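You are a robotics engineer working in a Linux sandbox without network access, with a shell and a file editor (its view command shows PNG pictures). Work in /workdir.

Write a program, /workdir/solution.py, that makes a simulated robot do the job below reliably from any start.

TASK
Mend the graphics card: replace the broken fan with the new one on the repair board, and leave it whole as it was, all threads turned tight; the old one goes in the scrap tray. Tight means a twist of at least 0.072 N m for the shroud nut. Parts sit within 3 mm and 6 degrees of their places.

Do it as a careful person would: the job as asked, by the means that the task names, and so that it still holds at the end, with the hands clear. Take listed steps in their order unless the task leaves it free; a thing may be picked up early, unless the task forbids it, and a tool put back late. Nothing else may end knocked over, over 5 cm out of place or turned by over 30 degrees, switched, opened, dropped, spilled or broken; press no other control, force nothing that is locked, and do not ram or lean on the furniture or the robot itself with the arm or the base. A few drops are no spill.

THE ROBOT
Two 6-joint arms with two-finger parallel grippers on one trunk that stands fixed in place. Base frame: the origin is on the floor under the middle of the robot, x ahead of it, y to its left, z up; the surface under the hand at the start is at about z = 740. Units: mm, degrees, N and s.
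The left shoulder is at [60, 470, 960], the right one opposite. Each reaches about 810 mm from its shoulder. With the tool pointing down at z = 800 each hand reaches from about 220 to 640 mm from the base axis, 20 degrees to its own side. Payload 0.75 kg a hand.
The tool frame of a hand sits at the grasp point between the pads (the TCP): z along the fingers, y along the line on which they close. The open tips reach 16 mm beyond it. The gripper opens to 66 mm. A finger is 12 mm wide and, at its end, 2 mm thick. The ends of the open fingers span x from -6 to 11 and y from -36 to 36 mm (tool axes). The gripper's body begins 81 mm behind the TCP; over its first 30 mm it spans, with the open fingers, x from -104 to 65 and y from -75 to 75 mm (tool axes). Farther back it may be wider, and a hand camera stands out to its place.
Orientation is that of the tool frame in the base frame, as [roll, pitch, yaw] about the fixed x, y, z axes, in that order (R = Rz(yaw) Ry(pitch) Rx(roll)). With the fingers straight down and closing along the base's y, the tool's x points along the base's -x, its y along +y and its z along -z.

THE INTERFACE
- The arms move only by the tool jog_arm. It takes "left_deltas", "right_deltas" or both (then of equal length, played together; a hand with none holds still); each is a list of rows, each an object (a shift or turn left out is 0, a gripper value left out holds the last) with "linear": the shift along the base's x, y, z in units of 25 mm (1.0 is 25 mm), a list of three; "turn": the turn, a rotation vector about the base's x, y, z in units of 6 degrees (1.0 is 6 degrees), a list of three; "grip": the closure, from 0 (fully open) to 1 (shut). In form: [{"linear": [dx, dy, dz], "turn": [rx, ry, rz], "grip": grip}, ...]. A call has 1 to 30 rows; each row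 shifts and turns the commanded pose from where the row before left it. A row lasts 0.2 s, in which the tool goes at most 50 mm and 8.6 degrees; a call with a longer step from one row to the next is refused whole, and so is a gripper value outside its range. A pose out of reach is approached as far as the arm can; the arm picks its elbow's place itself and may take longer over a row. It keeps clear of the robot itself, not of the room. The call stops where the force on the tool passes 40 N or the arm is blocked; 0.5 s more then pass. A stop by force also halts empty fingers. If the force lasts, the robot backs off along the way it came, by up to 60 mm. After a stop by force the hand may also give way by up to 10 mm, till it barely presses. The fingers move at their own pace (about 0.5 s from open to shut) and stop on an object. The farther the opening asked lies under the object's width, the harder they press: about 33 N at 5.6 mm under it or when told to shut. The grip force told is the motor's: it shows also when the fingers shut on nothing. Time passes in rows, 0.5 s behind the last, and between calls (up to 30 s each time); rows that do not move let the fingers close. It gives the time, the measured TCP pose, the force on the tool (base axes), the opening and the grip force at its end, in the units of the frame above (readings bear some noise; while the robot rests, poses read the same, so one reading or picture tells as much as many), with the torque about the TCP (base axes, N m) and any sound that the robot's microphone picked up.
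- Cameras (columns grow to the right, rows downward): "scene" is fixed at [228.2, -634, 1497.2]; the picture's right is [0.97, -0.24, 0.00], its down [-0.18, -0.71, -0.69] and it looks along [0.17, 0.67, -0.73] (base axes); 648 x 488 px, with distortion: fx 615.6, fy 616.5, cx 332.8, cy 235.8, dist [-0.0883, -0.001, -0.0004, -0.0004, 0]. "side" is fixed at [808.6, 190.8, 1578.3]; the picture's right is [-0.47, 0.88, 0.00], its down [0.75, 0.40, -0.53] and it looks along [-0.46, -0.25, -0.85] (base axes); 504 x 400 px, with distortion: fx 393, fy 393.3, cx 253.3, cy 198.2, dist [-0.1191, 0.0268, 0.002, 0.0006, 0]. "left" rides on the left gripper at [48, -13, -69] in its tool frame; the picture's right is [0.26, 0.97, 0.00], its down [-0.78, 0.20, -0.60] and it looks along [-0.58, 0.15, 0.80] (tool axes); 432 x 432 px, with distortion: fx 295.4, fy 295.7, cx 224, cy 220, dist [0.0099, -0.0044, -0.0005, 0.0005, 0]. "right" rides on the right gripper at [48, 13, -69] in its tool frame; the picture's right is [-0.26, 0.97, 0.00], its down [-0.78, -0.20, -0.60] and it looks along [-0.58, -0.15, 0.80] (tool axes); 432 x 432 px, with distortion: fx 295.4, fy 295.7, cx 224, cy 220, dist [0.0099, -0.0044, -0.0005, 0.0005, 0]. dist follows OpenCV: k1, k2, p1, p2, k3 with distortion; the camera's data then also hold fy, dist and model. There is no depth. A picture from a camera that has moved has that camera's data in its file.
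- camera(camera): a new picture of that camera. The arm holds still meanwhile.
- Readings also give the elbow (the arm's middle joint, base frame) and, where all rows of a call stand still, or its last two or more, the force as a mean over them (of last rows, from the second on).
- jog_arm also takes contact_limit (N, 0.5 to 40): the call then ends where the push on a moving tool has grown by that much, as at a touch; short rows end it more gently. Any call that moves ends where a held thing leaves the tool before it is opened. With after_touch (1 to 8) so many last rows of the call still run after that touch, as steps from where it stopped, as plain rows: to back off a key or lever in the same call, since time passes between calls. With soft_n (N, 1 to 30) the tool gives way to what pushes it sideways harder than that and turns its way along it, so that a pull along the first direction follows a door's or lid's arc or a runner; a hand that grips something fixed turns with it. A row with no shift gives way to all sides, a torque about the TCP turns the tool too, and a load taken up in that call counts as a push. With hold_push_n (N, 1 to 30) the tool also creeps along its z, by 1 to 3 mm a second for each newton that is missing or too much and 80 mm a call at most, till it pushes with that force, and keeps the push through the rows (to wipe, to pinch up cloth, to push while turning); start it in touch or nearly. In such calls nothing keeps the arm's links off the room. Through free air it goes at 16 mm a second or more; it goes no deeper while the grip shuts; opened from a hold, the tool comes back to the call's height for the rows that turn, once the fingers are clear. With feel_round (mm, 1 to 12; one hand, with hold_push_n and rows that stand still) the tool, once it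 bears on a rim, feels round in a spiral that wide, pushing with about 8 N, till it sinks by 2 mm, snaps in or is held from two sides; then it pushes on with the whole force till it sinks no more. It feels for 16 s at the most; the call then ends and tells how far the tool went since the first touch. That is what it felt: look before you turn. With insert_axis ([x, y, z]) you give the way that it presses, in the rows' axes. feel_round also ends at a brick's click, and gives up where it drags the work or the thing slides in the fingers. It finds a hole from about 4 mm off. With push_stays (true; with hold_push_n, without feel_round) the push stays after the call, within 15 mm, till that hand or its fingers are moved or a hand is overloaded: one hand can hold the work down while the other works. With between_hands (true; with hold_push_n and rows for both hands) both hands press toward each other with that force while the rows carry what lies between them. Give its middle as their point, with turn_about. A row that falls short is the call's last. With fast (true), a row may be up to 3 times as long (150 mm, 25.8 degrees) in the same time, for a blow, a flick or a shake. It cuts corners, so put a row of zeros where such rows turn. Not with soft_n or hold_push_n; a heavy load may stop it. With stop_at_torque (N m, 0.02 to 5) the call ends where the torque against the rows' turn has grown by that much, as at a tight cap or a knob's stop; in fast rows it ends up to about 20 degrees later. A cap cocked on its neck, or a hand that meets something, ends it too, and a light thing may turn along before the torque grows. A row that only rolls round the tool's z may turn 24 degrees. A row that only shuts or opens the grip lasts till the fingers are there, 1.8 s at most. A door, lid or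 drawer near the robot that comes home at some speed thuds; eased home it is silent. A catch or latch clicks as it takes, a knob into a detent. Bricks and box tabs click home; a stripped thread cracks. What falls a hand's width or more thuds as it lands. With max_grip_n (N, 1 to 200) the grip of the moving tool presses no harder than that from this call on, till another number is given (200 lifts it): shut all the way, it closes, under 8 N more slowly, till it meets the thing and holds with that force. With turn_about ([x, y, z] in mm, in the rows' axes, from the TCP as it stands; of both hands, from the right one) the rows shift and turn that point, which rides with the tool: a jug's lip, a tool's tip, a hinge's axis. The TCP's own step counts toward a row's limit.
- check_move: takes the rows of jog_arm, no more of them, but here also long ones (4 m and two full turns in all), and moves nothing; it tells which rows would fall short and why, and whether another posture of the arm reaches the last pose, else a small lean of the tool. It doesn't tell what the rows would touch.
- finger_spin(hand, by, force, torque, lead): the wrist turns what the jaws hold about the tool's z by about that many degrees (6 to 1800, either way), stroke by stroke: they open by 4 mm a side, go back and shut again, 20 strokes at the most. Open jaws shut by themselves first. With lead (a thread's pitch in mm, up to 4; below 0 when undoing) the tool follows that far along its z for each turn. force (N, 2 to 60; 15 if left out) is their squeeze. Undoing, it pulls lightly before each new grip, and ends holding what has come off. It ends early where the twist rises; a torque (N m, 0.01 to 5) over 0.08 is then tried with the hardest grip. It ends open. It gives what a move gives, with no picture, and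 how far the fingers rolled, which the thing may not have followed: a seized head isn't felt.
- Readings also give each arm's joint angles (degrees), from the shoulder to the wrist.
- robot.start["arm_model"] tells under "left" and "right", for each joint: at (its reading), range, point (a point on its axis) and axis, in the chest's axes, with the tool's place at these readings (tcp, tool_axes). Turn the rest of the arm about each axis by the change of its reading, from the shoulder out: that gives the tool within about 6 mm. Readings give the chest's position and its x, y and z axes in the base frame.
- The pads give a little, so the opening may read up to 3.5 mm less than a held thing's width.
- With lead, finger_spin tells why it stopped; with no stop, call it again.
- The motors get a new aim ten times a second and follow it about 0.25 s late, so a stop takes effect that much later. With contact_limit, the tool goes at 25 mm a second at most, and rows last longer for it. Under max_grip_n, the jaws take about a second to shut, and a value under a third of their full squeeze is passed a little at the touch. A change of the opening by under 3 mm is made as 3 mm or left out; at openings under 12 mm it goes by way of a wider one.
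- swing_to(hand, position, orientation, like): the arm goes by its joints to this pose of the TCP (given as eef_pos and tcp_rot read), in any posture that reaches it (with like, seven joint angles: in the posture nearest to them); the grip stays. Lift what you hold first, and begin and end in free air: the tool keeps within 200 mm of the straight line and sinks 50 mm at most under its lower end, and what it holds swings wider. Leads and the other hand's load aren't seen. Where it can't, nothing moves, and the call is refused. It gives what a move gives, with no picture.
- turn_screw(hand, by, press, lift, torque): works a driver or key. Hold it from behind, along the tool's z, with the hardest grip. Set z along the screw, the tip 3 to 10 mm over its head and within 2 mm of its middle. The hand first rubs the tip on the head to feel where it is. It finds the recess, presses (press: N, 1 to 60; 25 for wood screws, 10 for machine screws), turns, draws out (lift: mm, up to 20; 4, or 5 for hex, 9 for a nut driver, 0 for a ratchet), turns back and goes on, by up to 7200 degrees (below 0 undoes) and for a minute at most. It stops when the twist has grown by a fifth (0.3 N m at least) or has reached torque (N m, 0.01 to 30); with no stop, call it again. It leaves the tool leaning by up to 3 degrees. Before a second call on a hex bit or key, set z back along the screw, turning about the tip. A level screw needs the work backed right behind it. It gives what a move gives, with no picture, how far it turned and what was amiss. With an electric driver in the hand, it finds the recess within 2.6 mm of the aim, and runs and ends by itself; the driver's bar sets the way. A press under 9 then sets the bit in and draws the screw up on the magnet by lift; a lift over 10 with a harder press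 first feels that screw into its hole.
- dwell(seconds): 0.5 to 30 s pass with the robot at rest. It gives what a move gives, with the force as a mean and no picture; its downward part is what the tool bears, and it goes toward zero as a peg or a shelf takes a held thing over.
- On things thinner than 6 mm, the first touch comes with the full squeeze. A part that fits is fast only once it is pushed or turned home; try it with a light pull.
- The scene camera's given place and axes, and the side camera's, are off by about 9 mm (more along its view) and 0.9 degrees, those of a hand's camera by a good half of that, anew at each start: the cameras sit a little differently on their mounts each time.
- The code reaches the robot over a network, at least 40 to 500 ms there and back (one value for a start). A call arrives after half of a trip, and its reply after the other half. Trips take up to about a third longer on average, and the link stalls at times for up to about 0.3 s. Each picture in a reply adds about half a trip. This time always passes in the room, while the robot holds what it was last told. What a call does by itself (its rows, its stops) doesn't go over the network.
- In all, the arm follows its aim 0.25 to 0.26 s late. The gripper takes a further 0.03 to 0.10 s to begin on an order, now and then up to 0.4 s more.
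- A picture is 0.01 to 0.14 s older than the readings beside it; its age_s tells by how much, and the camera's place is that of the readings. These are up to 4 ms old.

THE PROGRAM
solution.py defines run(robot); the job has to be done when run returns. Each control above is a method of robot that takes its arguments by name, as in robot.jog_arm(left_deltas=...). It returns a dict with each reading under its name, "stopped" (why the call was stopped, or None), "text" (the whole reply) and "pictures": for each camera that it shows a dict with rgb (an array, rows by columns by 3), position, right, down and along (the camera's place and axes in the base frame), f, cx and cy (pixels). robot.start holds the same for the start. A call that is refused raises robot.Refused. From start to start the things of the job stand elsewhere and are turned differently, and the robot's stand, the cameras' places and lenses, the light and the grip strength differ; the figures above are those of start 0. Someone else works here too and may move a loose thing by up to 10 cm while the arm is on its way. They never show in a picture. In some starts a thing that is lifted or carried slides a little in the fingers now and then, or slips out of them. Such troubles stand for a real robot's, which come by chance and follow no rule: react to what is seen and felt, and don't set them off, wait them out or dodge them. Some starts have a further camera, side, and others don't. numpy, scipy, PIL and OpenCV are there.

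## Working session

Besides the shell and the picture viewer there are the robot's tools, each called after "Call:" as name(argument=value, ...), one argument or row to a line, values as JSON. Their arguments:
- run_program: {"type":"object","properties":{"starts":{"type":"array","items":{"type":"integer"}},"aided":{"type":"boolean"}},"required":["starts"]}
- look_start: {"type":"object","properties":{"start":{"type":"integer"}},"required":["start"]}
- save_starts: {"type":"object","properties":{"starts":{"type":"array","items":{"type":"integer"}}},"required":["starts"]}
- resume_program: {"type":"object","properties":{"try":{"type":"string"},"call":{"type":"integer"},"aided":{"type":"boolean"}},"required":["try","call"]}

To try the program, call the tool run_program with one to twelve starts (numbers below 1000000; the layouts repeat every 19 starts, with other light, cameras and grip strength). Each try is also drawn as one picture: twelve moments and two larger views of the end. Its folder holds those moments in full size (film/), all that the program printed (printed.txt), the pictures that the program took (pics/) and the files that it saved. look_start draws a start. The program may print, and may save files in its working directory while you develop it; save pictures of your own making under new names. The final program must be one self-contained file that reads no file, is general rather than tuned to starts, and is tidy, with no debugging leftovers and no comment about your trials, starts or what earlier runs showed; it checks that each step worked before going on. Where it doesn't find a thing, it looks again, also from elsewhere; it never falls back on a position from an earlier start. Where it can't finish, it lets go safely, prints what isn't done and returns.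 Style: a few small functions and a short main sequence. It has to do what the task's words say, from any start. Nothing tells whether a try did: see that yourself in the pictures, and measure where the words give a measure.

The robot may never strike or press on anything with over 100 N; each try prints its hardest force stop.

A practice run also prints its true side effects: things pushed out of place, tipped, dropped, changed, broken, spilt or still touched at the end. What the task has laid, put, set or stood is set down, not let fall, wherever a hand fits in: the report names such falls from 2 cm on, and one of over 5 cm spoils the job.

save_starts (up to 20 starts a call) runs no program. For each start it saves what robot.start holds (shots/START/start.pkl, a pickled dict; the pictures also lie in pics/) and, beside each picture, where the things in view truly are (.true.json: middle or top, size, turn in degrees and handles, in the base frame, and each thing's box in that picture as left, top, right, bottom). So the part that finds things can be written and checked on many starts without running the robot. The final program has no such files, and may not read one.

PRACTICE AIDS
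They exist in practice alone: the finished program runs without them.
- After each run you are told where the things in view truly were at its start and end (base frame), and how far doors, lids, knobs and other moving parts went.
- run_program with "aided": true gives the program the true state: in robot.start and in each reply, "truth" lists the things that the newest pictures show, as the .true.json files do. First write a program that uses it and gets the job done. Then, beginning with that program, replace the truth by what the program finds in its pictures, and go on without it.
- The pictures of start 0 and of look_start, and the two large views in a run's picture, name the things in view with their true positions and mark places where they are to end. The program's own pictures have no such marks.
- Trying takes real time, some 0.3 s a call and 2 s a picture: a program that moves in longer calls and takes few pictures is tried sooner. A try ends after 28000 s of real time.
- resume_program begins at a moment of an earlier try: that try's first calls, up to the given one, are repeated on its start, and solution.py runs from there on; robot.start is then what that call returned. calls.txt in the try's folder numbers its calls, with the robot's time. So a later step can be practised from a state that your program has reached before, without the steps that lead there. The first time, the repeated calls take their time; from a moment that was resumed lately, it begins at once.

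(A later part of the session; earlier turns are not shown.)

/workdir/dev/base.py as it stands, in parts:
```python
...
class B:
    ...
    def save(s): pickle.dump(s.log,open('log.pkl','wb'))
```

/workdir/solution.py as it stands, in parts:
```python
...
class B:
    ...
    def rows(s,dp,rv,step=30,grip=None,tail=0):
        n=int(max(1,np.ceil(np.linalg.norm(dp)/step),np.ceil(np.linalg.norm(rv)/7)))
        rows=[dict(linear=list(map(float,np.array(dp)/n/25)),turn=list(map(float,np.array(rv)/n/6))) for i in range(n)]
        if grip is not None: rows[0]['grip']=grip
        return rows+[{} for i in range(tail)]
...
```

```bash
cd /workdir; cat runs/003*/printed.txt
```

```text
go right [ 300 -300 1000] err [-0.2  0.3  1.5] [-0.3  0.5  0. ] F [5.5, 3.3, 1.4] None [] 2.0
go left [393.  91. 859.] err [-3.3  3.4 -0.5] [ 0.5  0.3 -0.3] F [-6.7, 6.0, 0.6] None [] 4.3
zero d [ 0.3 -0.3  0. ] [-0.1  0.   0. ] p [390.   94.1 858.5] F [-6.4, 6.0, 1.6] [0.27, 0.12, -0.04] [48.7, 35.7, 0.0, 75.9, 0.0, 68.9, 48.4] 5.3
zero d [0. 0. 0.] [0. 0. 0.] p [390.   94.1 858.5] F [-6.1, 6.1, 1.2] [0.25, 0.08, -0.06] [48.7, 35.7, 0.0, 75.9, 0.0, 68.9, 48.4] 6.2
zero d [0. 0. 0.] [0. 0. 0.] p [390.   94.1 858.5] F [-5.1, 6.4, 1.6] [0.24, 0.13, -0.01] [48.7, 35.7, 0.0, 75.9, 0.0, 68.9, 48.4] 7.1
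zero10 d [0. 0. 0.] [0. 0. 0.] p [390.   94.1 858.5] F [-6.3, 5.8, 2.0] [0.23, 0.09, -0.03] [48.7, 35.7, 0.0, 75.9, 0.0, 68.9, 48.4] 9.9
x+1 d [0.9 0.  0.4] [0. 0. 0.] p [390.9  94.1 858.9] F [-6.2, 6.7, 1.0] [0.18, 0.06, -0.01] [48.7, 35.7, 0.0, 75.9, 0.0, 68.9, 48.3] 10.8
x+1 d [0.1 0.1 0. ] [0. 0. 0.] p [391.   94.2 858.9] F [-6.0, 6.6, 0.6] [0.17, 0.07, -0.03] [48.7, 35.7, 0.0, 75.9, 0.0, 68.9, 48.3] 11.7
x+1 d [ 2.  -0.3  0.4] [-0.2 -0.2  0. ] p [393.   93.9 859.3] F [-6.3, 7.0, 0.5] [0.01, -0.07, -0.01] [48.5, 35.9, 0.0, 75.5, 0.0, 68.9, 48.2] 12.6
x+1 d [0. 0. 0.] [0. 0. 0.] p [393.   93.9 859.3] F [-6.1, 6.7, 0.0] [0.04, -0.09, -0.04] [48.5, 35.9, 0.0, 75.5, 0.0, 68.9, 48.2] 13.6
x+1 d [1.4 0.2 0.1] [-0.1  0.   0. ] p [394.4  94.1 859.4] F [-6.1, 6.5, 0.2] [-0.09, -0.13, -0.01] [48.4, 35.9, 0.0, 75.4, 0.0, 68.9, 48.0] 14.5
x+1 d [ 0.7 -0.9 -0.4] [-0.  -0.1  0. ] p [395.1  93.2 859. ] F [-7.0, 6.2, -0.3] [-0.14, -0.19, -0.03] [48.4, 36.1, 0.0, 75.0, 0.0, 68.9, 48.0] 15.5
x+1 d [ 1.7 -0.1  0.2] [-0.   0.  -0.1] p [396.8  93.1 859.2] F [-7.4, 7.5, -0.8] [-0.14, -0.26, -0.03] [48.2, 36.3, 0.0, 74.7, 0.0, 69.1, 47.8] 16.4
x+1 d [1. 0. 0.] [ 0.  -0.   0.1] p [397.8  93.1 859.2] F [-7.2, 7.5, -0.4] [-0.13, -0.22, -0.02] [48.1, 36.4, 0.0, 74.5, 0.0, 69.1, 47.7] 17.3
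x-1 d [0.  0.  0.1] [0. 0. 0.] p [397.8  93.1 859.3] F [-6.8, 8.2, 1.4] [-0.17, -0.16, 0.0] [48.1, 36.4, 0.0, 74.5, 0.0, 69.1, 47.7] 18.2
x-1 d [0. 0. 0.] [0. 0. 0.] p [397.8  93.1 859.3] F [-4.1, 4.7, 0.7] [-0.1, -0.15, -0.03] [48.1, 36.4, 0.0, 74.5, 0.0, 69.1, 47.7] 19.2
x-1 d [0. 0. 0.] [0. 0. 0.] p [397.8  93.1 859.3] F [-1.8, 1.4, 0.8] [0.0, -0.13, 0.04] [48.1, 36.4, 0.0, 74.5, 0.0, 69.1, 47.7] 20.1
x-1 d [0.  0.1 0. ] [0. 0. 0.] p [397.8  93.2 859.3] F [1.3, -2.3, 1.4] [0.08, -0.01, -0.02] [48.1, 36.4, 0.0, 74.5, 0.0, 69.1, 47.7] 21.0
x-1 d [-0.8  0.5 -0.9] [ 0.1  0.1 -0. ] p [397.   93.7 858.4] F [3.1, -3.9, 1.7] [0.18, 0.06, -0.03] [48.2, 36.4, 0.0, 74.7, 0.0, 69.1, 47.8] 21.9
x-1 d [-1.3  0.6 -1.5] [ 0.1  0.1 -0. ] p [395.7  94.3 856.9] F [3.4, -3.7, 1.5] [0.22, 0.14, -0.05] [48.2, 36.4, 0.0, 75.0, 0.0, 69.0, 47.9] 22.9
x-1 d [-1.4 -0.2 -0.7] [ 0.1  0.1 -0. ] p [394.3  94.1 856.2] F [3.6, -3.6, 1.2] [0.27, 0.11, -0.03] [48.4, 36.4, 0.0, 75.2, 0.0, 69.0, 48.0] 23.9
x-1 d [-2.1  0.9 -2.4] [ 0.2  0.2 -0. ] p [392.2  95.  853.8] F [4.8, -4.7, 0.4] [0.26, 0.11, -0.05] [48.5, 36.4, 0.0, 75.7, 0.0, 68.8, 48.2] 24.8
z-1 d [ 0.   0.2 -0.8] [0. 0. 0.] p [392.2  95.2 853. ] F [5.0, -5.6, 0.6] [0.25, 0.1, -0.02] [48.5, 36.4, 0.0, 75.8, 0.0, 68.6, 48.2] 25.8
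z-1 d [0. 0. 0.] [0. 0. 0.] p [392.2  95.2 853. ] F [4.3, -5.2, -0.2] [0.23, 0.15, 0.0] [48.5, 36.4, 0.0, 75.8, 0.0, 68.6, 48.2] 26.8
z-1 d [ 0.2 -0.2  0. ] [0. 0. 0.] p [392.4  95.  853. ] F [1.7, -1.2, 1.0] [0.24, 0.12, -0.03] [48.5, 36.4, 0.0, 75.8, 0.0, 68.5, 48.2] 27.7
z-1 d [-0.2 -0.2 -0.7] [-0.2 -0.2  0. ] p [392.2  94.8 852.3] F [3.8, -4.2, 0.2] [0.2, 0.09, -0.06] [48.5, 36.4, 0.0, 76.0, 0.0, 68.2, 48.2] 28.6
z-1 d [ 0.2 -0.3  0. ] [-0.1  0.   0. ] p [392.4  94.5 852.3] F [3.3, -3.9, 0.9] [0.25, 0.15, -0.05] [48.5, 36.4, 0.0, 76.0, 0.0, 68.1, 48.2] 29.5
z-1 d [ 0.1  0.1 -0.6] [-0.  -0.1  0.1] p [392.5  94.6 851.7] F [3.3, -2.8, 1.7] [0.26, 0.09, -0.06] [48.5, 36.4, 0.0, 76.2, 0.0, 67.9, 48.2] 30.4
z+1 d [-0.1 -0.1  0. ] [0. 0. 0.] p [392.4  94.5 851.7] F [3.7, -4.4, 1.7] [0.18, 0.1, -0.03] [48.5, 36.4, 0.0, 76.2, 0.0, 67.9, 48.2] 31.4
z+1 d [0. 0. 0.] [0. 0. 0.] p [392.4  94.5 851.7] F [-0.4, 0.5, -1.4] [-0.12, -0.2, -0.04] [48.5, 36.4, 0.0, 76.2, 0.0, 67.9, 48.2] 32.4
z+1 d [-0.3  0.3  0. ] [ 0.1  0.1 -0. ] p [392.1  94.8 851.7] F [-0.2, 0.5, -1.2] [-0.15, -0.23, -0.04] [48.5, 36.4, 0.0, 76.1, 0.0, 68.0, 48.2] 33.5
z+1 d [-0.2  0.  -0.1] [ 0.1  0.1 -0. ] p [391.9  94.8 851.6] F [1.4, -1.2, -1.4] [-0.12, -0.23, -0.07] [48.5, 36.4, 0.0, 76.2, 0.0, 68.1, 48.2] 34.4
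z+1 d [-0.2  0.3  0. ] [0. 0. 0.] p [391.7  95.1 851.6] F [2.5, -1.2, -3.2] [-0.15, -0.23, -0.03] [48.5, 36.4, 0.0, 76.2, 0.0, 68.2, 48.2] 35.3
z+1 d [0. 0. 0.] [0. 0. 0.] p [391.7  95.1 851.6] F [1.8, -1.9, -2.3] [-0.13, -0.19, -0.04] [48.5, 36.4, 0.0, 76.2, 0.0, 68.2, 48.2] 36.3
z-5 d [ 0.2 -0.2 -0.9] [-0.1 -0.1  0. ] p [391.9  94.9 850.7] F [4.0, -4.5, 1.1] [0.22, 0.1, 0.0] [48.5, 36.4, 0.0, 76.3, 0.0, 67.9, 48.2] 37.4
z-5 d [ 0.7 -0.9 -0.9] [-0.3 -0.3 -0.1] p [392.6  94.  849.8] F [2.6, -2.2, 2.4] [0.23, 0.11, -0.04] [48.5, 36.4, 0.0, 76.5, 0.0, 67.2, 48.2] 38.3
z-5 d [ 0.2 -0.4 -2.2] [-0.2 -0.1 -0. ] p [392.8  93.6 847.6] F [0.2, -0.6, 3.5] [0.22, 0.11, -0.02] [48.5, 36.6, 0.0, 76.7, 0.0, 66.7, 48.2] 39.2
z+5 d [-0.5  0.9 -0.7] [0.2 0.2 0. ] p [392.3  94.5 846.9] F [-1.8, 3.8, -1.1] [-0.16, -0.19, -0.04] [48.5, 36.6, 0.0, 76.8, 0.0, 66.9, 48.2] 40.1
z+5 d [-1.5  1.5  0.2] [0.5 0.4 0.1] p [390.8  96.  847.1] F [-2.5, 1.8, -2.4] [-0.15, -0.2, -0.04] [48.5, 36.6, 0.0, 76.7, 0.0, 67.5, 48.2] 41.1
z+5 d [-0.5  1.   1. ] [ 0.3  0.3 -0. ] p [390.3  97.  848.1] F [-0.1, 1.0, -3.5] [-0.16, -0.23, -0.03] [48.5, 36.6, 0.0, 76.5, 0.0, 68.2, 48.2] 42.0
y+5 t d [-1.3  1.3 -0.8] [ 0.3  0.2 -0.1] p [389.   98.3 847.3] F [7.8, -10.0, -2.3] [0.22, 0.14, -0.02] [48.5, 36.5, 0.0, 76.8, 0.0, 68.2, 48.1] 44.0
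y+5 t d [ 0.6  5.1 -0.2] [-0.1  0.   0. ] p [389.6 103.4 847.1] F [8.2, -9.4, -2.8] [0.24, 0.13, 0.01] [48.0, 35.8, 0.0, 78.1, 0.0, 67.6, 47.7] 45.9
y+5 t d [-0.6  5.6  0.5] [-0.1 -0.1  0.1] p [389.  109.  847.6] F [8.4, -8.7, -2.7] [0.22, 0.15, 0.0] [47.6, 34.9, 0.0, 79.7, 0.0, 66.8, 47.3] 47.8
y-5 t d [ 1.3 -1.8  2.1] [-0.2 -0.2  0.3] p [390.3 107.2 849.7] F [-0.5, 2.0, -3.5] [-0.14, -0.2, -0.05] [47.7, 34.9, 0.0, 79.2, 0.0, 66.9, 47.7] 49.8
y-5 t d [ 1.5 -6.3  6.8] [-0.6 -0.6  0. ] p [391.8 100.9 856.5] F [-5.3, 6.2, -1.1] [-0.17, -0.2, -0.02] [48.0, 34.9, 0.0, 77.8, 0.0, 67.6, 48.1] 51.7
y-5 t d [ 0.1 -5.8  3.3] [-0.3 -0.2  0. ] p [391.9  95.1 859.8] F [-6.6, 7.4, 0.3] [-0.18, -0.19, -0.03] [48.5, 35.2, 0.0, 76.6, 0.0, 68.1, 48.5] 53.7
rx+1 d [-1.   0.  -0.6] [0.6 0.2 0.1] p [390.9  95.1 859.2] F [-5.6, 8.8, 0.7] [-0.23, -0.11, 0.01] [48.7, 35.6, 0.0, 76.0, -0.3, 68.9, 48.9] 54.6
rx+1 d [-0.2 -0.4  0.5] [ 1.2 -0.2 -0. ] p [390.7  94.7 859.7] F [-6.5, 6.9, 0.1] [-0.24, -0.17, 0.03] [49.1, 36.1, 0.0, 75.0, -1.2, 70.2, 49.6] 55.6
rx+1 d [ 0.7  0.6 -0.4] [ 0.9  0.2 -0. ] p [391.4  95.3 859.3] F [-6.7, 7.9, 1.2] [-0.24, -0.08, 0.04] [49.1, 36.6, 0.0, 74.1, -1.7, 71.3, 49.9] 56.5
rz+1 d [-0.7 -0.3  0. ] [ 0.5 -0.1  0.4] p [390.7  95.  859.3] F [-5.3, 7.6, -0.2] [-0.17, -0.12, -0.03] [49.4, 36.8, 0.0, 73.8, -2.1, 71.8, 50.6] 57.5
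rz+1 d [ 0.  -0.7  0.2] [-0.2  0.1  0.9] p [390.7  94.3 859.5] F [-5.9, 7.9, 0.9] [-0.06, -0.11, -0.06] [49.4, 36.9, 0.0, 73.7, -1.9, 71.8, 51.4] 58.4
rz+1 d [-0.6 -0.1 -0.8] [-0.  -0.   1.2] p [390.1  94.2 858.7] F [-6.8, 7.5, 1.1] [0.05, -0.05, -0.05] [49.4, 37.0, 0.0, 73.7, -1.7, 71.8, 52.6] 59.3
time: 65.1
left_eef_pos: [390.1, 94.2, 858.7]
left_tcp_rot: [177.1, -0.1, -177.3]
left_ft_force: [-5.8, 7.2, 0.0]
left_mean force: [-6.29, 7.21, 0.64]
left_wrist_torque: [0.09, -0.03, -0.05]
left_width: 66.0
left_grasp_force: 0.1
left_joint angles: [49.4, 37.0, 0.0, 73.7, -1.7, 71.8, 52.6]
left_elbow: [208.0, 297.0, 1163.8]
right_eef_pos: [299.2, -299.4, 1000.5]
right_tcp_rot: [-179.9, -0.6, -180.0]
right_ft_force: [5.3, 4.2, 1.8]
right_mean force: [5.35, 4.29, 1.51]
right_wrist_torque: [-0.16, 0.1, -0.01]
right_width: 66.0
right_grasp_force: 0.1
right_joint angles: [35.4, -10.6, 0.0, 113.2, 0.3, 78.0, 35.2]
right_elbow: [63.0, -467.9, 1266.0]
chest position: [0.0, -0.0, 959.8]
chest axes: [[1.0, 0.0, 0.0], [0.0, 1.0, 0.0], [0.0, 0.0, 1.0]]
{'stopped': None, 'text': 'left hand would fall short: row 1 (row 1: the arm is stretched; short by 39.0 mm and 0.0 degrees; no clear posture reaches the last pose from here; it does with the tool turned by [-30.0, -2.0, 0.0] degrees about the base axes)', 'left hand would fall short': 'row 1 (row 1: the arm is stretched; short by 39.0 mm and 0.0 degrees; no clear posture reaches the last pose from here; it does with the tool turned by [-30.0, -2.0, 0.0] degrees about the base axes)', 'pictures': {}}
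```

```bash
cd /workdir; cat > dev/ov.py <<'EOF'
import numpy as np, cv2, pickle, sys
from scipy.spatial.transform import Rotation as Rot
def pose(R=np.eye(3),p=(0,0,0)):
    T=np.eye(4);T[:3,:3]=R;T[:3,3]=p;return T
def campose(p): 
    R=np.c_[p['right'],p['down'],p['along']]; return pose(Rot.from_matrix(R).as_matrix(),p['position'])
def toolpose(r,h): return pose(Rot.from_euler('xyz',r[h+'_tcp_rot'],degrees=True).as_matrix(),r[h+'_eef_pos'])
def proj(p,X):
    k1,k2,p1,p2,k3=p['dist']; x=X[:,0]/X[:,2];y=X[:,1]/X[:,2];r=x*x+y*y;g=1+k1*r+k2*r*r+k3*r**3
    return np.c_[p['f']*(x*g+2*p1*x*y+p2*(r+2*x*x))+p['cx'],p['fy']*(y*g+p1*(r+2*y*y)+2*p2*x*y)+p['cy']]
def tf(T,X): return X@T[:3,:3].T+T[:3,3]
EOF
python3 - <<'EOF'
import sys; sys.path.insert(0,'dev')
from ov import *
np.set_printoptions(precision=2,suppress=True,linewidth=160)
ims=[]
for s in range(19):
    d=pickle.load(open(f'shots/{s}/start.pkl','rb'))
    for h in ['left','right']:
        p=d['pictures'][h]
        T=np.linalg.inv(toolpose(d,h))@campose(p)
        if s<7: print(s,h,T[:3,3],Rot.from_matrix(T[:3,:3]).as_euler('xyz',degrees=True),p['f'],p['fy'],p['cx'],p['cy'],p['dist'],p['rgb'].shape)
    ims.append(d['pictures']['left']['rgb'])
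from PIL import Image
W=Image.new('RGB',(432*4,432*2))
for i in range(8): W.paste(Image.fromarray(ims[i]),((i%4)*432,(i//4)*432))
W.save('a.png')
EOF
```

```text
0 left [ 47.31 -12.51 -69.69] [-36.68  -0.05  75.32] 295.4 295.7 224.0 220.0 [ 0.01 -0.   -0.    0.    0.  ] (432, 432, 3)
0 right [ 48.53  13.92 -69.44] [-36.69  -0.06 104.94] 295.4 295.7 224.0 220.0 [ 0.01 -0.   -0.    0.    0.  ] (432, 432, 3)
1 left [ 47.28 -12.48 -69.21] [-36.63  -0.03  75.2 ] 295.4 295.7 224.0 220.0 [ 0.01 -0.   -0.    0.    0.  ] (432, 432, 3)
1 right [ 48.67  13.88 -69.31] [-36.65   0.04 104.85] 295.4 295.7 224.0 220.0 [ 0.01 -0.   -0.    0.    0.  ] (432, 432, 3)
2 left [ 47.45 -12.84 -69.34] [-36.55  -0.08  75.23] 295.4 295.7 224.0 220.0 [ 0.01 -0.   -0.    0.    0.  ] (432, 432, 3)
2 right [ 48.14  13.92 -69.3 ] [-36.59  -0.1  104.92] 295.4 295.7 224.0 220.0 [ 0.01 -0.   -0.    0.    0.  ] (432, 432, 3)
3 left [ 47.38 -12.86 -69.22] [-36.56   0.1   75.11] 295.4 295.7 224.0 220.0 [ 0.01 -0.   -0.    0.    0.  ] (432, 432, 3)
3 right [ 48.45  13.72 -69.15] [-36.46  -0.01 104.8 ] 295.4 295.7 224.0 220.0 [ 0.01 -0.   -0.    0.    0.  ] (432, 432, 3)
4 left [ 47.28 -12.64 -69.34] [-36.62  -0.02  75.08] 295.4 295.7 224.0 220.0 [ 0.01 -0.   -0.    0.    0.  ] (432, 432, 3)
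4 right [ 48.25  14.08 -69.31] [-36.61   0.05 104.76] 295.4 295.7 224.0 220.0 [ 0.01 -0.   -0.    0.    0.  ] (432, 432, 3)
5 left [ 47.38 -12.93 -69.65] [-36.65   0.04  75.16] 295.4 295.7 224.0 220.0 [ 0.01 -0.   -0.    0.    0.  ] (432, 432, 3)
5 right [ 48.36  13.74 -69.43] [-36.65   0.01 104.83] 295.4 295.7 224.0 220.0 [ 0.01 -0.   -0.    0.    0.  ] (432, 432, 3)
6 left [ 47.28 -12.77 -69.51] [-36.65  -0.08  75.15] 295.4 295.7 224.0 220.0 [ 0.01 -0.   -0.    0.    0.  ] (432, 432, 3)
6 right [ 48.13  13.84 -69.57] [-36.64  -0.06 104.78] 295.4 295.7 224.0 220.0 [ 0.01 -0.   -0.    0.    0.  ] (432, 432, 3)
```

View /workdir/a.png

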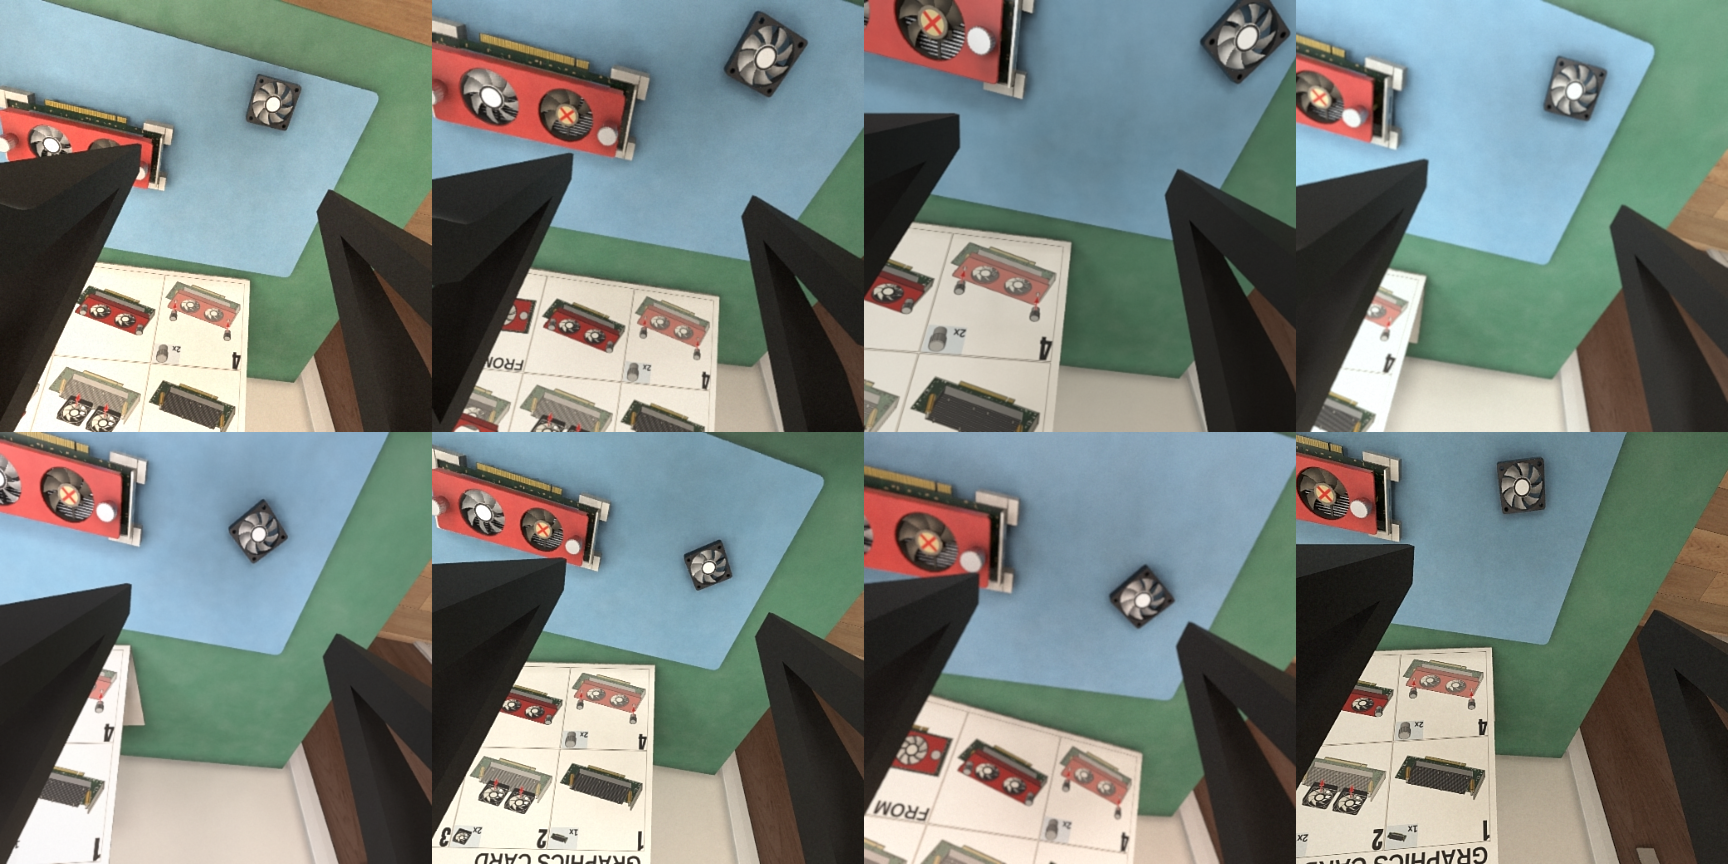

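```bash
cd /workdir; cat >> dev/ov.py <<'EOF'
J6=[0,1,3,4,5,6]
class Kin:
    def __init__(s,start,h):
        m=start['arm_model'][h]; s.at=np.array(m['at'])[J6]; s.pt=np.array(m['point'])[J6]+start['chest position']; ax=np.array(m['axis'])[J6]; s.ax=ax/np.linalg.norm(ax,axis=1)[:,None]
        s.T0=pose(Rot.from_matrix(np.array(m['tool_axes']).T).as_matrix(),np.array(m['tcp'])+start['chest position'])
    def fk(s,q):
        T=np.eye(4);A=[];P=[]
        for a,p,d in zip(s.ax,s.pt,q-s.at):
            A.append(T[:3,:3]@a);P.append(T[:3,:3]@p+T[:3,3])
            R=Rot.from_rotvec(a*d,degrees=True).as_matrix(); T=T@pose(R,p-R@p)
        T=T@s.T0; A=np.array(A);P=np.array(P)
        return T,np.r_[np.cross(A,T[:3,3]-P).T*np.pi/180,A.T]
    def ik(s,G,q):
        q=np.array(q,float)
        for i in range(20):
            T,J=s.fk(q); q+=np.linalg.solve(J,diff(G,T))
        return q
def diff(G,T): return np.r_[G[:3,3]-T[:3,3],Rot.from_matrix(G[:3,:3]@T[:3,:3].T).as_rotvec(degrees=True)]
EOF
python3 - <<'EOF'
import sys; sys.path.insert(0,'dev')
from ov import *
np.set_printoptions(precision=2,suppress=True,linewidth=180)
st=pickle.load(open('shots/5/start.pkl','rb')); log=pickle.load(open('runs/003_start5/log.pkl','rb'))
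k=Kin(st,'left'); C=toolpose(st,'left')
O=[];TT=[]
for name,a,r in log:
    if name!='jog_arm' or 'left_deltas' not in a: continue
    for row in a['left_deltas']:
        C=pose(Rot.from_rotvec(np.array(row.get('turn',[0,0,0]))*6,degrees=True).as_matrix()@C[:3,:3],C[:3,3]+np.array(row.get('linear',[0,0,0]))*25)
    qr=np.array(r['left_joint angles'])[J6]
    q=k.ik(toolpose(r,'left'),qr); qc=k.ik(C,qr); T,J=k.fk(q)
    tau=J[:3].T@np.array(r['left_ft_force'])*180/np.pi/1000+J[3:].T@np.array(r['left_wrist_torque'])
    print(q,'q-qr',np.abs(q-qr).max().round(2),'off',qc-q,'tau',tau); O.append(qc-q);TT.append(tau)
O=np.array(O);TT=np.array(TT)
for i in range(6):
    c=np.polyfit(O[:,i],TT[:,i],1);print(i,c,c[0]*57.3,np.std(np.polyval(c,O[:,i])-TT[:,i]))
EOF
```

```text
[48.76 35.6  76.08 -0.08 68.93 48.45] q-qr 0.08 off [-0.09  0.49 -0.98  0.11 -0.08  0.17] tau [ 0.56  0.87  2.88  0.1   2.05 -0.02]
[48.73 35.63 76.02 -0.01 68.88 48.39] q-qr 0.12 off [-0.06  0.46 -0.93  0.04 -0.03  0.23] tau [ 0.47  0.37  2.55  0.06  2.03 -0.04]
[48.73 35.63 76.02 -0.01 68.88 48.39] q-qr 0.12 off [-0.06  0.46 -0.93  0.04 -0.03  0.23] tau [ 0.34  0.51  2.58 -0.01  1.96 -0.06]
[48.73 35.63 76.02 -0.01 68.88 48.39] q-qr 0.12 off [-0.06  0.46 -0.93  0.04 -0.03  0.23] tau [-0.18  0.29  2.36 -0.13  1.9  -0.01]
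[48.73 35.63 76.02 -0.01 68.88 48.39] q-qr 0.12 off [-0.06  0.46 -0.93  0.04 -0.03  0.23] tau [ 0.48  0.09  2.32  0.08  1.94 -0.03]
[48.65 35.72 75.79 -0.01 69.03 48.31] q-qr 0.13 off [-0.06  0.5  -0.93  0.04 -0.07  0.22] tau [ 0.12  0.59  2.72 -0.03  2.   -0.01]
[48.64 35.71 75.79 -0.01 69.03 48.3 ] q-qr 0.13 off [-0.13  0.63 -1.16  0.04  0.03  0.15] tau [ 0.1   0.77  2.77 -0.04  1.96 -0.03]
[48.5  35.79 75.57 -0.02 68.89 48.16] q-qr 0.11 off [-0.08  0.68 -1.17  0.06  0.27  0.2 ] tau [ 0.05  0.66  2.73 -0.04  1.84 -0.01]
[48.5  35.79 75.57 -0.02 68.89 48.16] q-qr 0.11 off [-0.16  0.82 -1.41  0.06  0.38  0.12] tau [ 0.1   0.88  2.77 -0.08  1.78 -0.04]
[48.33 35.89 75.38  0.05 68.91 47.98] q-qr 0.07 off [-0.08  0.85 -1.46 -0.01  0.46  0.22] tau [ 0.13  0.64  2.54  0.01  1.63 -0.01]
[48.37 36.09 75.09 -0.03 68.93 48.04] q-qr 0.09 off [-0.21  0.78 -1.41  0.07  0.55  0.07] tau [ 0.59  0.86  2.71  0.15  1.62 -0.03]
[48.24 36.31 74.65 -0.03 69.15 47.81] q-qr 0.05 off [-0.15  0.69 -1.21  0.07  0.44  0.22] tau [ 0.29  1.19  3.18 -0.01  1.82 -0.03]
[48.15 36.44 74.42 -0.03 69.25 47.82] q-qr 0.15 off [-0.15  0.69 -1.21  0.07  0.45  0.12] tau [ 0.2   1.    3.05 -0.01  1.83 -0.02]
[48.15 36.43 74.41 -0.03 69.27 47.82] q-qr 0.17 off [-0.07  0.57 -0.97  0.07  0.32  0.21] tau [-0.21  0.13  2.64 -0.08  1.89  0.  ]
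[48.15 36.43 74.41 -0.03 69.27 47.82] q-qr 0.17 off [ 0.01  0.44 -0.73  0.07  0.22  0.29] tau [-0.01  0.1   1.54 -0.07  1.07 -0.03]
[48.15 36.43 74.41 -0.03 69.27 47.82] q-qr 0.17 off [ 0.1   0.3  -0.49  0.07  0.11  0.37] tau [ 0.17 -0.27  0.38 -0.    0.36  0.04]
[48.14 36.42 74.44 -0.03 69.26 47.82] q-qr 0.16 off [ 0.19  0.19 -0.28  0.07  0.02  0.47] tau [ 0.31 -0.91 -1.13  0.04 -0.46 -0.02]
[48.17 36.41 74.65 -0.03 69.2  47.84] q-qr 0.1 off [ 0.25  0.07 -0.25  0.06 -0.04  0.53] tau [ 0.18 -1.19 -1.83 -0.03 -0.82 -0.03]
[48.23 36.36 75.04 -0.02 69.   47.9 ] q-qr 0.04 off [ 0.27 -0.01 -0.41  0.06  0.06  0.55] tau [ 0.01 -1.02 -1.71 -0.07 -0.74 -0.05]
[48.36 36.36 75.19 -0.01 68.99 48.03] q-qr 0.04 off [ 0.23 -0.14 -0.32  0.05 -0.04  0.51] tau [-0.12 -0.86 -1.63 -0.16 -0.74 -0.03]
[48.47 36.33 75.72  0.01 68.76 48.12] q-qr 0.08 off [ 0.21 -0.25 -0.63  0.03  0.09  0.5 ] tau [-0.19 -0.64 -1.94 -0.19 -1.07 -0.05]
[48.45 36.37 75.83  0.01 68.62 48.11] q-qr 0.09 off [ 0.22 -0.2  -0.66  0.03  0.09  0.51] tau [ 0.01 -0.85 -2.26 -0.1  -1.24 -0.02]
[48.45 36.37 75.83  0.01 68.62 48.11] q-qr 0.09 off [ 0.22 -0.13 -0.6   0.03 -0.06  0.51] tau [ 0.12 -0.35 -1.78  0.01 -1.08 -0.  ]
[48.45 36.42 75.73  0.01 68.67 48.11] q-qr 0.17 off [ 0.22 -0.11 -0.43  0.03 -0.25  0.51] tau [-0.21 -0.46 -0.65 -0.16 -0.14 -0.03]
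[48.49 36.29 76.11 -0.01 68.14 48.15] q-qr 0.11 off [ 0.18  0.1  -0.74  0.05  0.14  0.47] tau [ 0.03 -0.5  -1.62 -0.09 -0.92 -0.06]
[48.47 36.31 76.08  0.06 68.08 48.1 ] q-qr 0.1 off [ 0.21  0.16 -0.65 -0.03  0.06  0.52] tau [ 0.11 -0.71 -1.57 -0.05 -0.73 -0.05]
[48.48 36.31 76.2  -0.02 67.89 48.25] q-qr 0.09 off [ 0.19  0.24 -0.7   0.05  0.11  0.37] tau [-0.25 -1.06 -1.56 -0.23 -0.6  -0.06]
[48.5  36.31 76.19 -0.02 67.89 48.26] q-qr 0.09 off [ 0.18  0.16 -0.76  0.05  0.25  0.36] tau [ 0.1  -1.27 -2.08 -0.03 -0.95 -0.03]
[48.5  36.31 76.19 -0.02 67.89 48.26] q-qr 0.09 off [ 0.18  0.08 -0.83  0.05  0.39  0.36] tau [ 0.02  0.55  0.37 -0.09 -0.1  -0.04]
[48.5  36.33 76.17 -0.01 68.04 48.26] q-qr 0.07 off [ 0.18 -0.01 -0.87  0.05  0.38  0.36] tau [-0.05  0.39  0.23 -0.12 -0.17 -0.04]
[48.51 36.4  76.05  0.   68.22 48.27] q-qr 0.15 off [ 0.16 -0.16 -0.82  0.04  0.34  0.35] tau [-0.06  0.26 -0.43 -0.16 -0.61 -0.07]
[48.51 36.33 76.18  0.   68.17 48.26] q-qr 0.07 off [ 0.17 -0.17 -1.01  0.04  0.54  0.36] tau [-0.51  1.06 -0.19 -0.28 -0.78 -0.03]
[48.51 36.33 76.18  0.   68.17 48.26] q-qr 0.07 off [ 0.17 -0.25 -1.08  0.04  0.69  0.36] tau [-0.    0.65 -0.41 -0.08 -0.75 -0.04]
[48.51 36.37 76.31 -0.01 67.86 48.27] q-qr 0.07 off [ 0.17  0.11 -0.87  0.05  0.27  0.35] tau [-0.01 -0.98 -1.97 -0.07 -0.97 -0.  ]
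[48.53 36.37 76.48 -0.03 67.26 48.2 ] q-qr 0.06 off [ 0.15  0.49 -0.73  0.07  0.16  0.42] tau [-0.21 -1.33 -1.48 -0.17 -0.43 -0.04]
[48.51 36.49 76.72  0.03 66.68 48.16] q-qr 0.11 off [ 0.16  0.78 -0.68  0.01  0.04  0.46] tau [ 0.14 -1.59 -0.91 -0.02  0.12 -0.02]
[48.48 36.54 76.77  0.05 66.87 48.12] q-qr 0.08 off [ 0.19  0.32 -1.02 -0.01  0.56  0.49] tau [-0.55  0.76  1.34 -0.26  0.56 -0.04]
[48.51 36.55 76.72  0.01 67.55 48.26] q-qr 0.06 off [ 0.16 -0.08 -1.29  0.03  0.59  0.35] tau [ 0.38  1.29  1.37  0.06  0.35 -0.04]
[48.47 36.54 76.53  0.04 68.17 48.21] q-qr 0.06 off [ 0.21 -0.46 -1.43  0.    0.68  0.41] tau [-0.26  1.56  0.94 -0.18 -0.12 -0.03]
[48.5  36.5  76.78 -0.02 68.32 48.16] q-qr 0.12 off [-0.21 -1.13 -0.38  0.06 -0.04  0.08] tau [ 0.41 -0.02 -3.15  0.1  -2.28 -0.02]
[48.04 35.83 78.04  0.04 67.65 47.67] q-qr 0.06 off [-0.12 -1.17 -0.37 -0.    0.06  0.19] tau [ 0.08  0.24 -2.99 -0.02 -2.24  0.01]
[47.65 34.85 79.7   0.02 66.83 47.4 ] q-qr 0.1 off [-0.13 -0.89 -0.79  0.01  0.34  0.07] tau [-0.17  0.23 -2.93 -0.1  -2.16 -0.  ]
[47.69 34.9  79.17  0.02 67.03 47.73] q-qr 0.13 off [ 0.23 -0.24 -1.5   0.02  0.68  0.12] tau [-0.43  1.68  1.29 -0.25  0.11 -0.05]
[48.06 34.86 77.83 -0.03 67.57 48.13] q-qr 0.06 off [ 0.23  0.51 -1.43  0.06  0.7   0.11] tau [-0.08  1.13  2.62 -0.08  1.37 -0.02]
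[48.48 35.2  76.53  0.03 68.17 48.53] q-qr 0.07 off [ 0.2   0.89 -1.43  0.01  0.69  0.09] tau [ 0.05  0.58  2.74 -0.03  1.72 -0.03]
[48.66 35.51 76.1  -0.23 68.87 48.91] q-qr 0.1 off [ 0.27  1.09 -1.93 -0.43  1.15  0.22] tau [-0.82  0.44  2.76 -0.23  1.82  0.01]
[49.08 36.04 75.07 -1.22 70.16 49.67] q-qr 0.07 off [ 0.11  1.1  -1.83 -0.12  1.03 -0.07] tau [0.13 0.61 2.59 0.13 1.6  0.04]
[49.15 36.63 74.1  -1.67 71.35 49.87] q-qr 0.05 off [ 0.3   1.04 -1.82 -0.34  1.02  0.18] tau [-0.15  0.21  2.6   0.1   1.84  0.04]
[49.38 36.82 73.78 -2.06 71.83 50.63] q-qr 0.04 off [ 0.05  0.88 -1.54  0.09  0.59  0.4 ] tau [-0.5   0.82  2.66 -0.14  1.63 -0.02]
[49.34 36.86 73.65 -1.81 71.85 51.39] q-qr 0.09 off [ 0.08  0.86 -1.45 -0.12  0.63  0.6 ] tau [-0.34  0.42  2.63 -0.17  1.85 -0.05]
[49.38 36.88 73.77 -1.75 71.74 52.62] q-qr 0.12 off [ 0.02  0.86 -1.61 -0.13  0.78  0.34] tau [ 0.13  0.48  2.8  -0.02  2.03 -0.05]
0 [-0.92  0.09] -52.76856766194559 0.2503900197580652
1 [0.24 0.1 ] 13.725787858841477 0.7935262387173309
2 [-3.71 -3.01] -212.85924392849032 1.3460541905544472
3 [ 0.06 -0.06] 3.37134599592584 0.1026576079897766
4 [1.3  0.04] 74.35235600992968 1.2728816704791013
5 [-0.06 -0.01] -3.5141997580429507 0.02237038336573195
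```

```bash
cd /workdir; cat > dev/arm0.py <<'EOF'
import numpy as np, pickle
from scipy.spatial.transform import Rotation as Rot
np.set_printoptions(precision=2,suppress=True,linewidth=180)
LOG=[]
JOINTS=[0,1,3,4,5,6]
def pose(p=(0,0,0),turn=(0,0,0)):
    T=np.eye(4);T[:3,:3]=Rot.from_rotvec(np.array(turn,float),degrees=True).as_matrix();T[:3,3]=p;return T
def gap(G,T): return np.r_[G[:3,3]-T[:3,3],Rot.from_matrix(G[:3,:3]@T[:3,:3].T).as_rotvec(degrees=True)]
def nudged(T,d):
    N=pose(T[:3,3]+d[:3],d[3:]);N[:3,:3]=N[:3,:3]@T[:3,:3];return N
def down(p,yaw=0,lean=0): return pose(p,(0,0,yaw))@pose(turn=(0,180+lean,0))
class Arm:
    def __init__(s,robot,side):
        s.robot=robot;s.side=side
        m=robot.start['arm_model'][side];c=np.array(robot.start['chest position'])
        s.at=np.array(m['at'])[JOINTS]; s.pt=np.array(m['point'])[JOINTS]+c; ax=np.array(m['axis'])[JOINTS]; s.ax=ax/np.linalg.norm(ax,axis=1)[:,None]
        s.T0=pose(np.array(m['tcp'])+c,Rot.from_matrix(np.array(m['tool_axes']).T).as_rotvec(degrees=True))
        s.band=np.array([.2,1.0,.55,.2,.3,.25]); s.lead=np.zeros(6); s.edge=np.zeros(6)
        s.read(robot.start)
    def fk(s,q):
        T=np.eye(4);A=[];P=[]
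        for a,p,d in zip(s.ax,s.pt,q-s.at):
            A.append(T[:3,:3]@a);P.append(T[:3,:3]@p+T[:3,3])
            T=T@pose(p,a*d)@pose(-p)
        T=T@s.T0; A=np.array(A);P=np.array(P)
        return T,np.r_[np.cross(A,T[:3,3]-P).T*np.pi/180,A.T]
    def ik(s,G,q):
        q=np.array(q,float)
        for i in range(30):
            T,J=s.fk(q); d=np.linalg.solve(J,gap(G,T)); q+=d/max(1,np.abs(d).max()/10)
            if np.abs(d).max()<1e-3: break
        return q
    def read(s,r):
        s.r=r
        s.T=pose(r[s.side+'_eef_pos'],Rot.from_euler('xyz',r[s.side+'_tcp_rot'],degrees=True).as_rotvec(degrees=True))
        s.q=s.ik(s.T,np.array(r[s.side+'_joint angles'])[JOINTS]); s.width=r[s.side+'_width']
    def call(s,name,**k):
        r=getattr(s.robot,name)(**k); LOG.append((name,k,r)); s.read(r); return r
    def jog(s,rows,**k): return s.call('jog_arm',**{s.side+'_deltas':rows},**k)
    def steer(s,G,step=25,grip=None,**k):
        d=gap(G,s.T); n=int(max(1,np.ceil(np.linalg.norm(d[:3])/step),np.ceil(np.linalg.norm(d[3:])/7)))
        q0=q=s.q; lead=s.lead; C=s.fk(q+lead)[0]; rows=[]
        for i in range(1,n+1):
            q1=s.ik(nudged(s.T,d*i/n),q)
            lead=np.where(np.abs(q1-q)>0.03/n,s.band*np.sign(q1-q),lead*0.7)
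            N=s.fk(q1+lead)[0]; e=gap(N,C); C=N; q=q1
            m=int(np.ceil(max(np.linalg.norm(e[:3])/48,np.linalg.norm(e[3:])/8.4,1e-6)))
            rows+=[dict(linear=(e[:3]/25/m).tolist(),turn=(e[3:]/6/m).tolist()) for _ in range(m)]
        if grip is not None: rows[0]['grip']=grip
        for i in range(0,len(rows),30): r=s.jog(rows[i:i+30],**k)
        off=q+lead-s.q; dq=s.q-q0; moved=np.abs(dq)>0.1; way=np.sign(dq)
        if n==1:
            rev=moved&(s.edge==-way)
            s.band=np.where(rev,np.clip((off*way+s.band)/2,0.05,2),s.band)
        s.edge=np.where(moved,way if n==1 else np.sign(lead),s.edge)
        s.lead=np.where(moved,s.edge*s.band,np.clip(off,-s.band,s.band))
        print('  steer n',n,'err',gap(G,s.T),'dq',dq if n==1 else '','off',off,'band',s.band,r['stopped'])
        return r
    def go(s,G,tol=0.5,tries=5,**k):
        for i in range(tries):
            s.steer(G,**k); e=gap(G,s.T)
            if np.linalg.norm(e[:3])<tol and np.linalg.norm(e[3:])<0.5: break
        print('go',s.side,G[:3,3],i+1,e)
    def grip(s,g,**k): return s.jog([dict(grip=g)],**k)
    def shot(s,cam=None,tag=''):
        cam=cam or s.side
        r=s.robot.camera(camera=cam); p=r['pictures'][cam]
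        LOG.append(('shot',dict(cam=cam,tag=tag,side=s.side,T=s.T,q=s.q,width=s.width,lead=s.lead,truth=r.get('truth')),p)); return p
def save(): pickle.dump(LOG,open('log.pkl','wb'))
EOF
cat dev/arm0.py > solution.py; cat >> solution.py <<'EOF'
def run(robot):
    C=[np.array(t['centre']) for t in robot.start['truth'] if t['name']=='fan shroud'][0]+[0,0,6]
    L,R=Arm(robot,'left'),Arm(robot,'right')
    L.go(down([300,330,1000]),tries=1);R.go(down([300,-330,1000]),tries=1)
    for A,sg in ((L,1),(R,-1)):
        A.read(A.robot.dwell(seconds=0.5))
        A.go(down(C+[-40,sg*150,100]),tries=1)
        for g in (0.15,0.3,0.45,0.6,0.75,0.9,0):
            A.grip(g); A.shot(tag='grip')
        A.go(down(C+[0,sg*40,110]))
        for y in (0,-40,-80,-40,0,40,80):
            A.go(down(C+[0,sg*40,110],y),tries=1); A.shot(tag='roll')
        for d,y,l in (([0,69,70],90*sg,0),([0,69,45],90*sg,0),([0,31,45],90*sg,-15),([0,31,60],0,0),([0,69,45],0,0),([30,60,150],0,-20),([0,69,45],-90*sg,0),([0,31,45],-90*sg,0)):
            A.go(down(C+np.array(d)*[1,sg,1],y,l)); A.shot(tag='pose')
        A.go(down([300,sg*330,1000]),tries=1)
    save()
EOF
```

```text
(no output)
```

Call:
run_program(
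  starts=[11],
  aided=true,
)

```text
start 11: the program ran to its end; ended at 147 s after 166 calls; force stops 0; side effects: none; picture: runs/004_start11/film.png
truly, at the start (base frame, mm): fan shroud middle [293.0, -28.0, 783.0], turned -90.0 degrees; fan middle [336.0, 174.0, 754.0], turned -84.0 degrees; fan middle [293.0, -59.0, 780.0], turned -90.0 degrees; shroud nut middle [293.0, 41.0, 799.0], turned -90.0 degrees; shroud nut middle [293.0, -97.0, 799.0], turned -90.0 degrees; broken fan middle [293.0, 3.0, 780.0], turned -90.0 degrees; scrap tray top [353.0, -263.0, 752.0], turned -90.0 degrees; scrap tray middle [353.0, -263.0, 760.0], turned -90.0 degrees; graphics card middle [289.0, -27.0, 777.0], turned -90.0 degrees; repair board middle [313.0, -28.0, 752.0], turned -90.0 degrees; graphics card leaflet middle [613.0, -99.0, 873.0], turned -85.0 degrees
truly, at the end (base frame, mm): fan shroud middle [293.0, -28.0, 783.0], turned -90.0 degrees; fan middle [336.0, 174.0, 754.0], turned -84.0 degrees; fan middle [293.0, -59.0, 780.0], turned -90.0 degrees; shroud nut middle [293.0, 41.0, 799.0], turned -90.0 degrees; shroud nut middle [293.0, -97.0, 799.0], turned -90.0 degrees; broken fan middle [293.0, 3.0, 780.0], turned -90.0 degrees; scrap tray top [353.0, -263.0, 752.0], turned -90.0 degrees; scrap tray middle [353.0, -263.0, 760.0], turned -90.0 degrees; graphics card middle [289.0, -27.0, 777.0], turned -90.0 degrees; repair board middle [313.0, -28.0, 752.0], turned -90.0 degrees; graphics card leaflet middle [613.0, -99.0, 873.0], turned -85.0 degrees
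36 -0.04  0.04 -0.15] band [0.13 0.59 0.12 0.05 0.05 0.05] None
  steer n 1 err [-0.1 -0.5  0.1  0.1  0.1 -0.1] dq [ 0.02 -0.06 -0.39 -0.28  0.08 -0.02] off [-0.22 -0.69  0.04  0.12 -0.05 -0.13] band [0.13 0.59 0.05 0.05 0.05 0.05] None
go right [293. -97. 834.] 5 [-0.1 -0.5  0.1  0.1  0.1 -0.1]
  steer n 5 err [ 0.5  -2.7   3.9   0.28 -0.5  -0.5 ] dq  off [ 0.08 -1.38  0.48 -0.49  0.02  0.7 ] band [0.13 0.59 0.05 0.05 0.05 0.05] None
  steer n 1 err [-1.5  -2.8  -3.5  -0.56  0.3  -0.11] dq [-0.06 -0.81 -0.06 -0.44 -0.08  0.54] off [-0.12 -0.56  0.65 -0.05  0.    0.16] band [0.13 0.59 0.05 0.05 0.05 0.05] None
  steer n 1 err [-1.2   0.1  -2.4  -0.09  0.3   0.37] dq [-0.01 -0.08  0.35 -0.27  0.32  0.47] off [-0.06 -0.31  0.3   0.23 -0.22 -0.32] band [0.13 0.59 0.18 0.05 0.05 0.05] None
  steer n 1 err [ 0.2  1.5  1.7  0.  -0.  -0.2] dq [-0.06 -0.07  0.87  0.22 -0.77 -0.48] off [ 0.04  0.77 -0.45  0.09  0.45  0.06] band [0.13 0.59 0.18 0.07 0.05 0.05] None
  steer n 1 err [ 0.3   1.2  -0.4   0.09 -0.1   0.03] dq [ 0.03  0.02 -0.47  0.13  0.63  0.02] off [ 0.18  0.75 -0.32 -0.01 -0.08  0.14] band [0.13 0.59 0.25 0.07 0.05 0.05] None
go right [323. -88. 939.] 5 [ 0.3   1.2  -0.4   0.09 -0.1   0.03]
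  steer n 14 err [ 1.2   1.4  -1.9   0.49 -1.8   0.61] dq  off [ 0.41  0.31  0.65 -1.41 -1.96  0.67] band [0.13 0.59 0.25 0.07 0.05 0.05] None
  steer n 1 err [ 0.1 -0.8  0.8  0.1 -0.4 -0.3] dq [ 0.48  0.06  0.48 -1.14 -1.63  0.17] off [ 0.19 -0.93  0.67 -0.41 -0.43  0.6 ] band [0.16 0.59 0.46 0.24 0.24 0.32] None
  steer n 1 err [0.1 0.6 0.5 0.  0.2 0.2] dq [ 0.11 -0.44  0.7  -0.54 -0.67  0.91] off [ 0.11 -0.5   0.18 -0.04  0.05 -0.04] band [0.16 0.54 0.46 0.24 0.24 0.32] None
  steer n 1 err [ 0.3 -1.6 -1.5 -0.3 -0.1 -0.4] dq [-0.01  0.02 -0.49  0.5   0.38 -0.89] off [-0.19  0.62 -0.25 -0.05  0.15  0.2 ] band [0.16 0.54 0.36 0.1  0.2  0.06] None
  steer n 1 err [-0.7 -0.5 -1.3 -0.2 -0.  -0.1] dq [-0.12 -0.03  0.09 -0.17 -0.03  0.27] off [-0.07  0.64  0.47 -0.22 -0.25  0.32] band [0.12 0.54 0.36 0.16 0.2  0.19] None
go right [293. -97. 834.] 5 [-0.7 -0.5 -1.3 -0.2 -0.  -0.1]
  steer n 2 err [-0.4  0.2  0.  -0.   0.3 -0.2] dq  off [ 0.06  0.63 -0.51  0.14  0.41  0.19] band [0.12 0.54 0.36 0.16 0.2  0.19] None
go right [293. -59. 834.] 1 [-0.4  0.2  0.  -0.   0.3 -0.2]
  steer n 13 err [-0.5 -3.4 -3.8  0.8  0.3  0.2] dq  off [-1.26 -0.9   1.44  1.01 -0.69 -1.33] band [0.12 0.54 0.36 0.16 0.2  0.19] None
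go right [ 300. -330. 1000.] 1 [-0.5 -3.4 -3.8  0.8  0.3  0.2]
```

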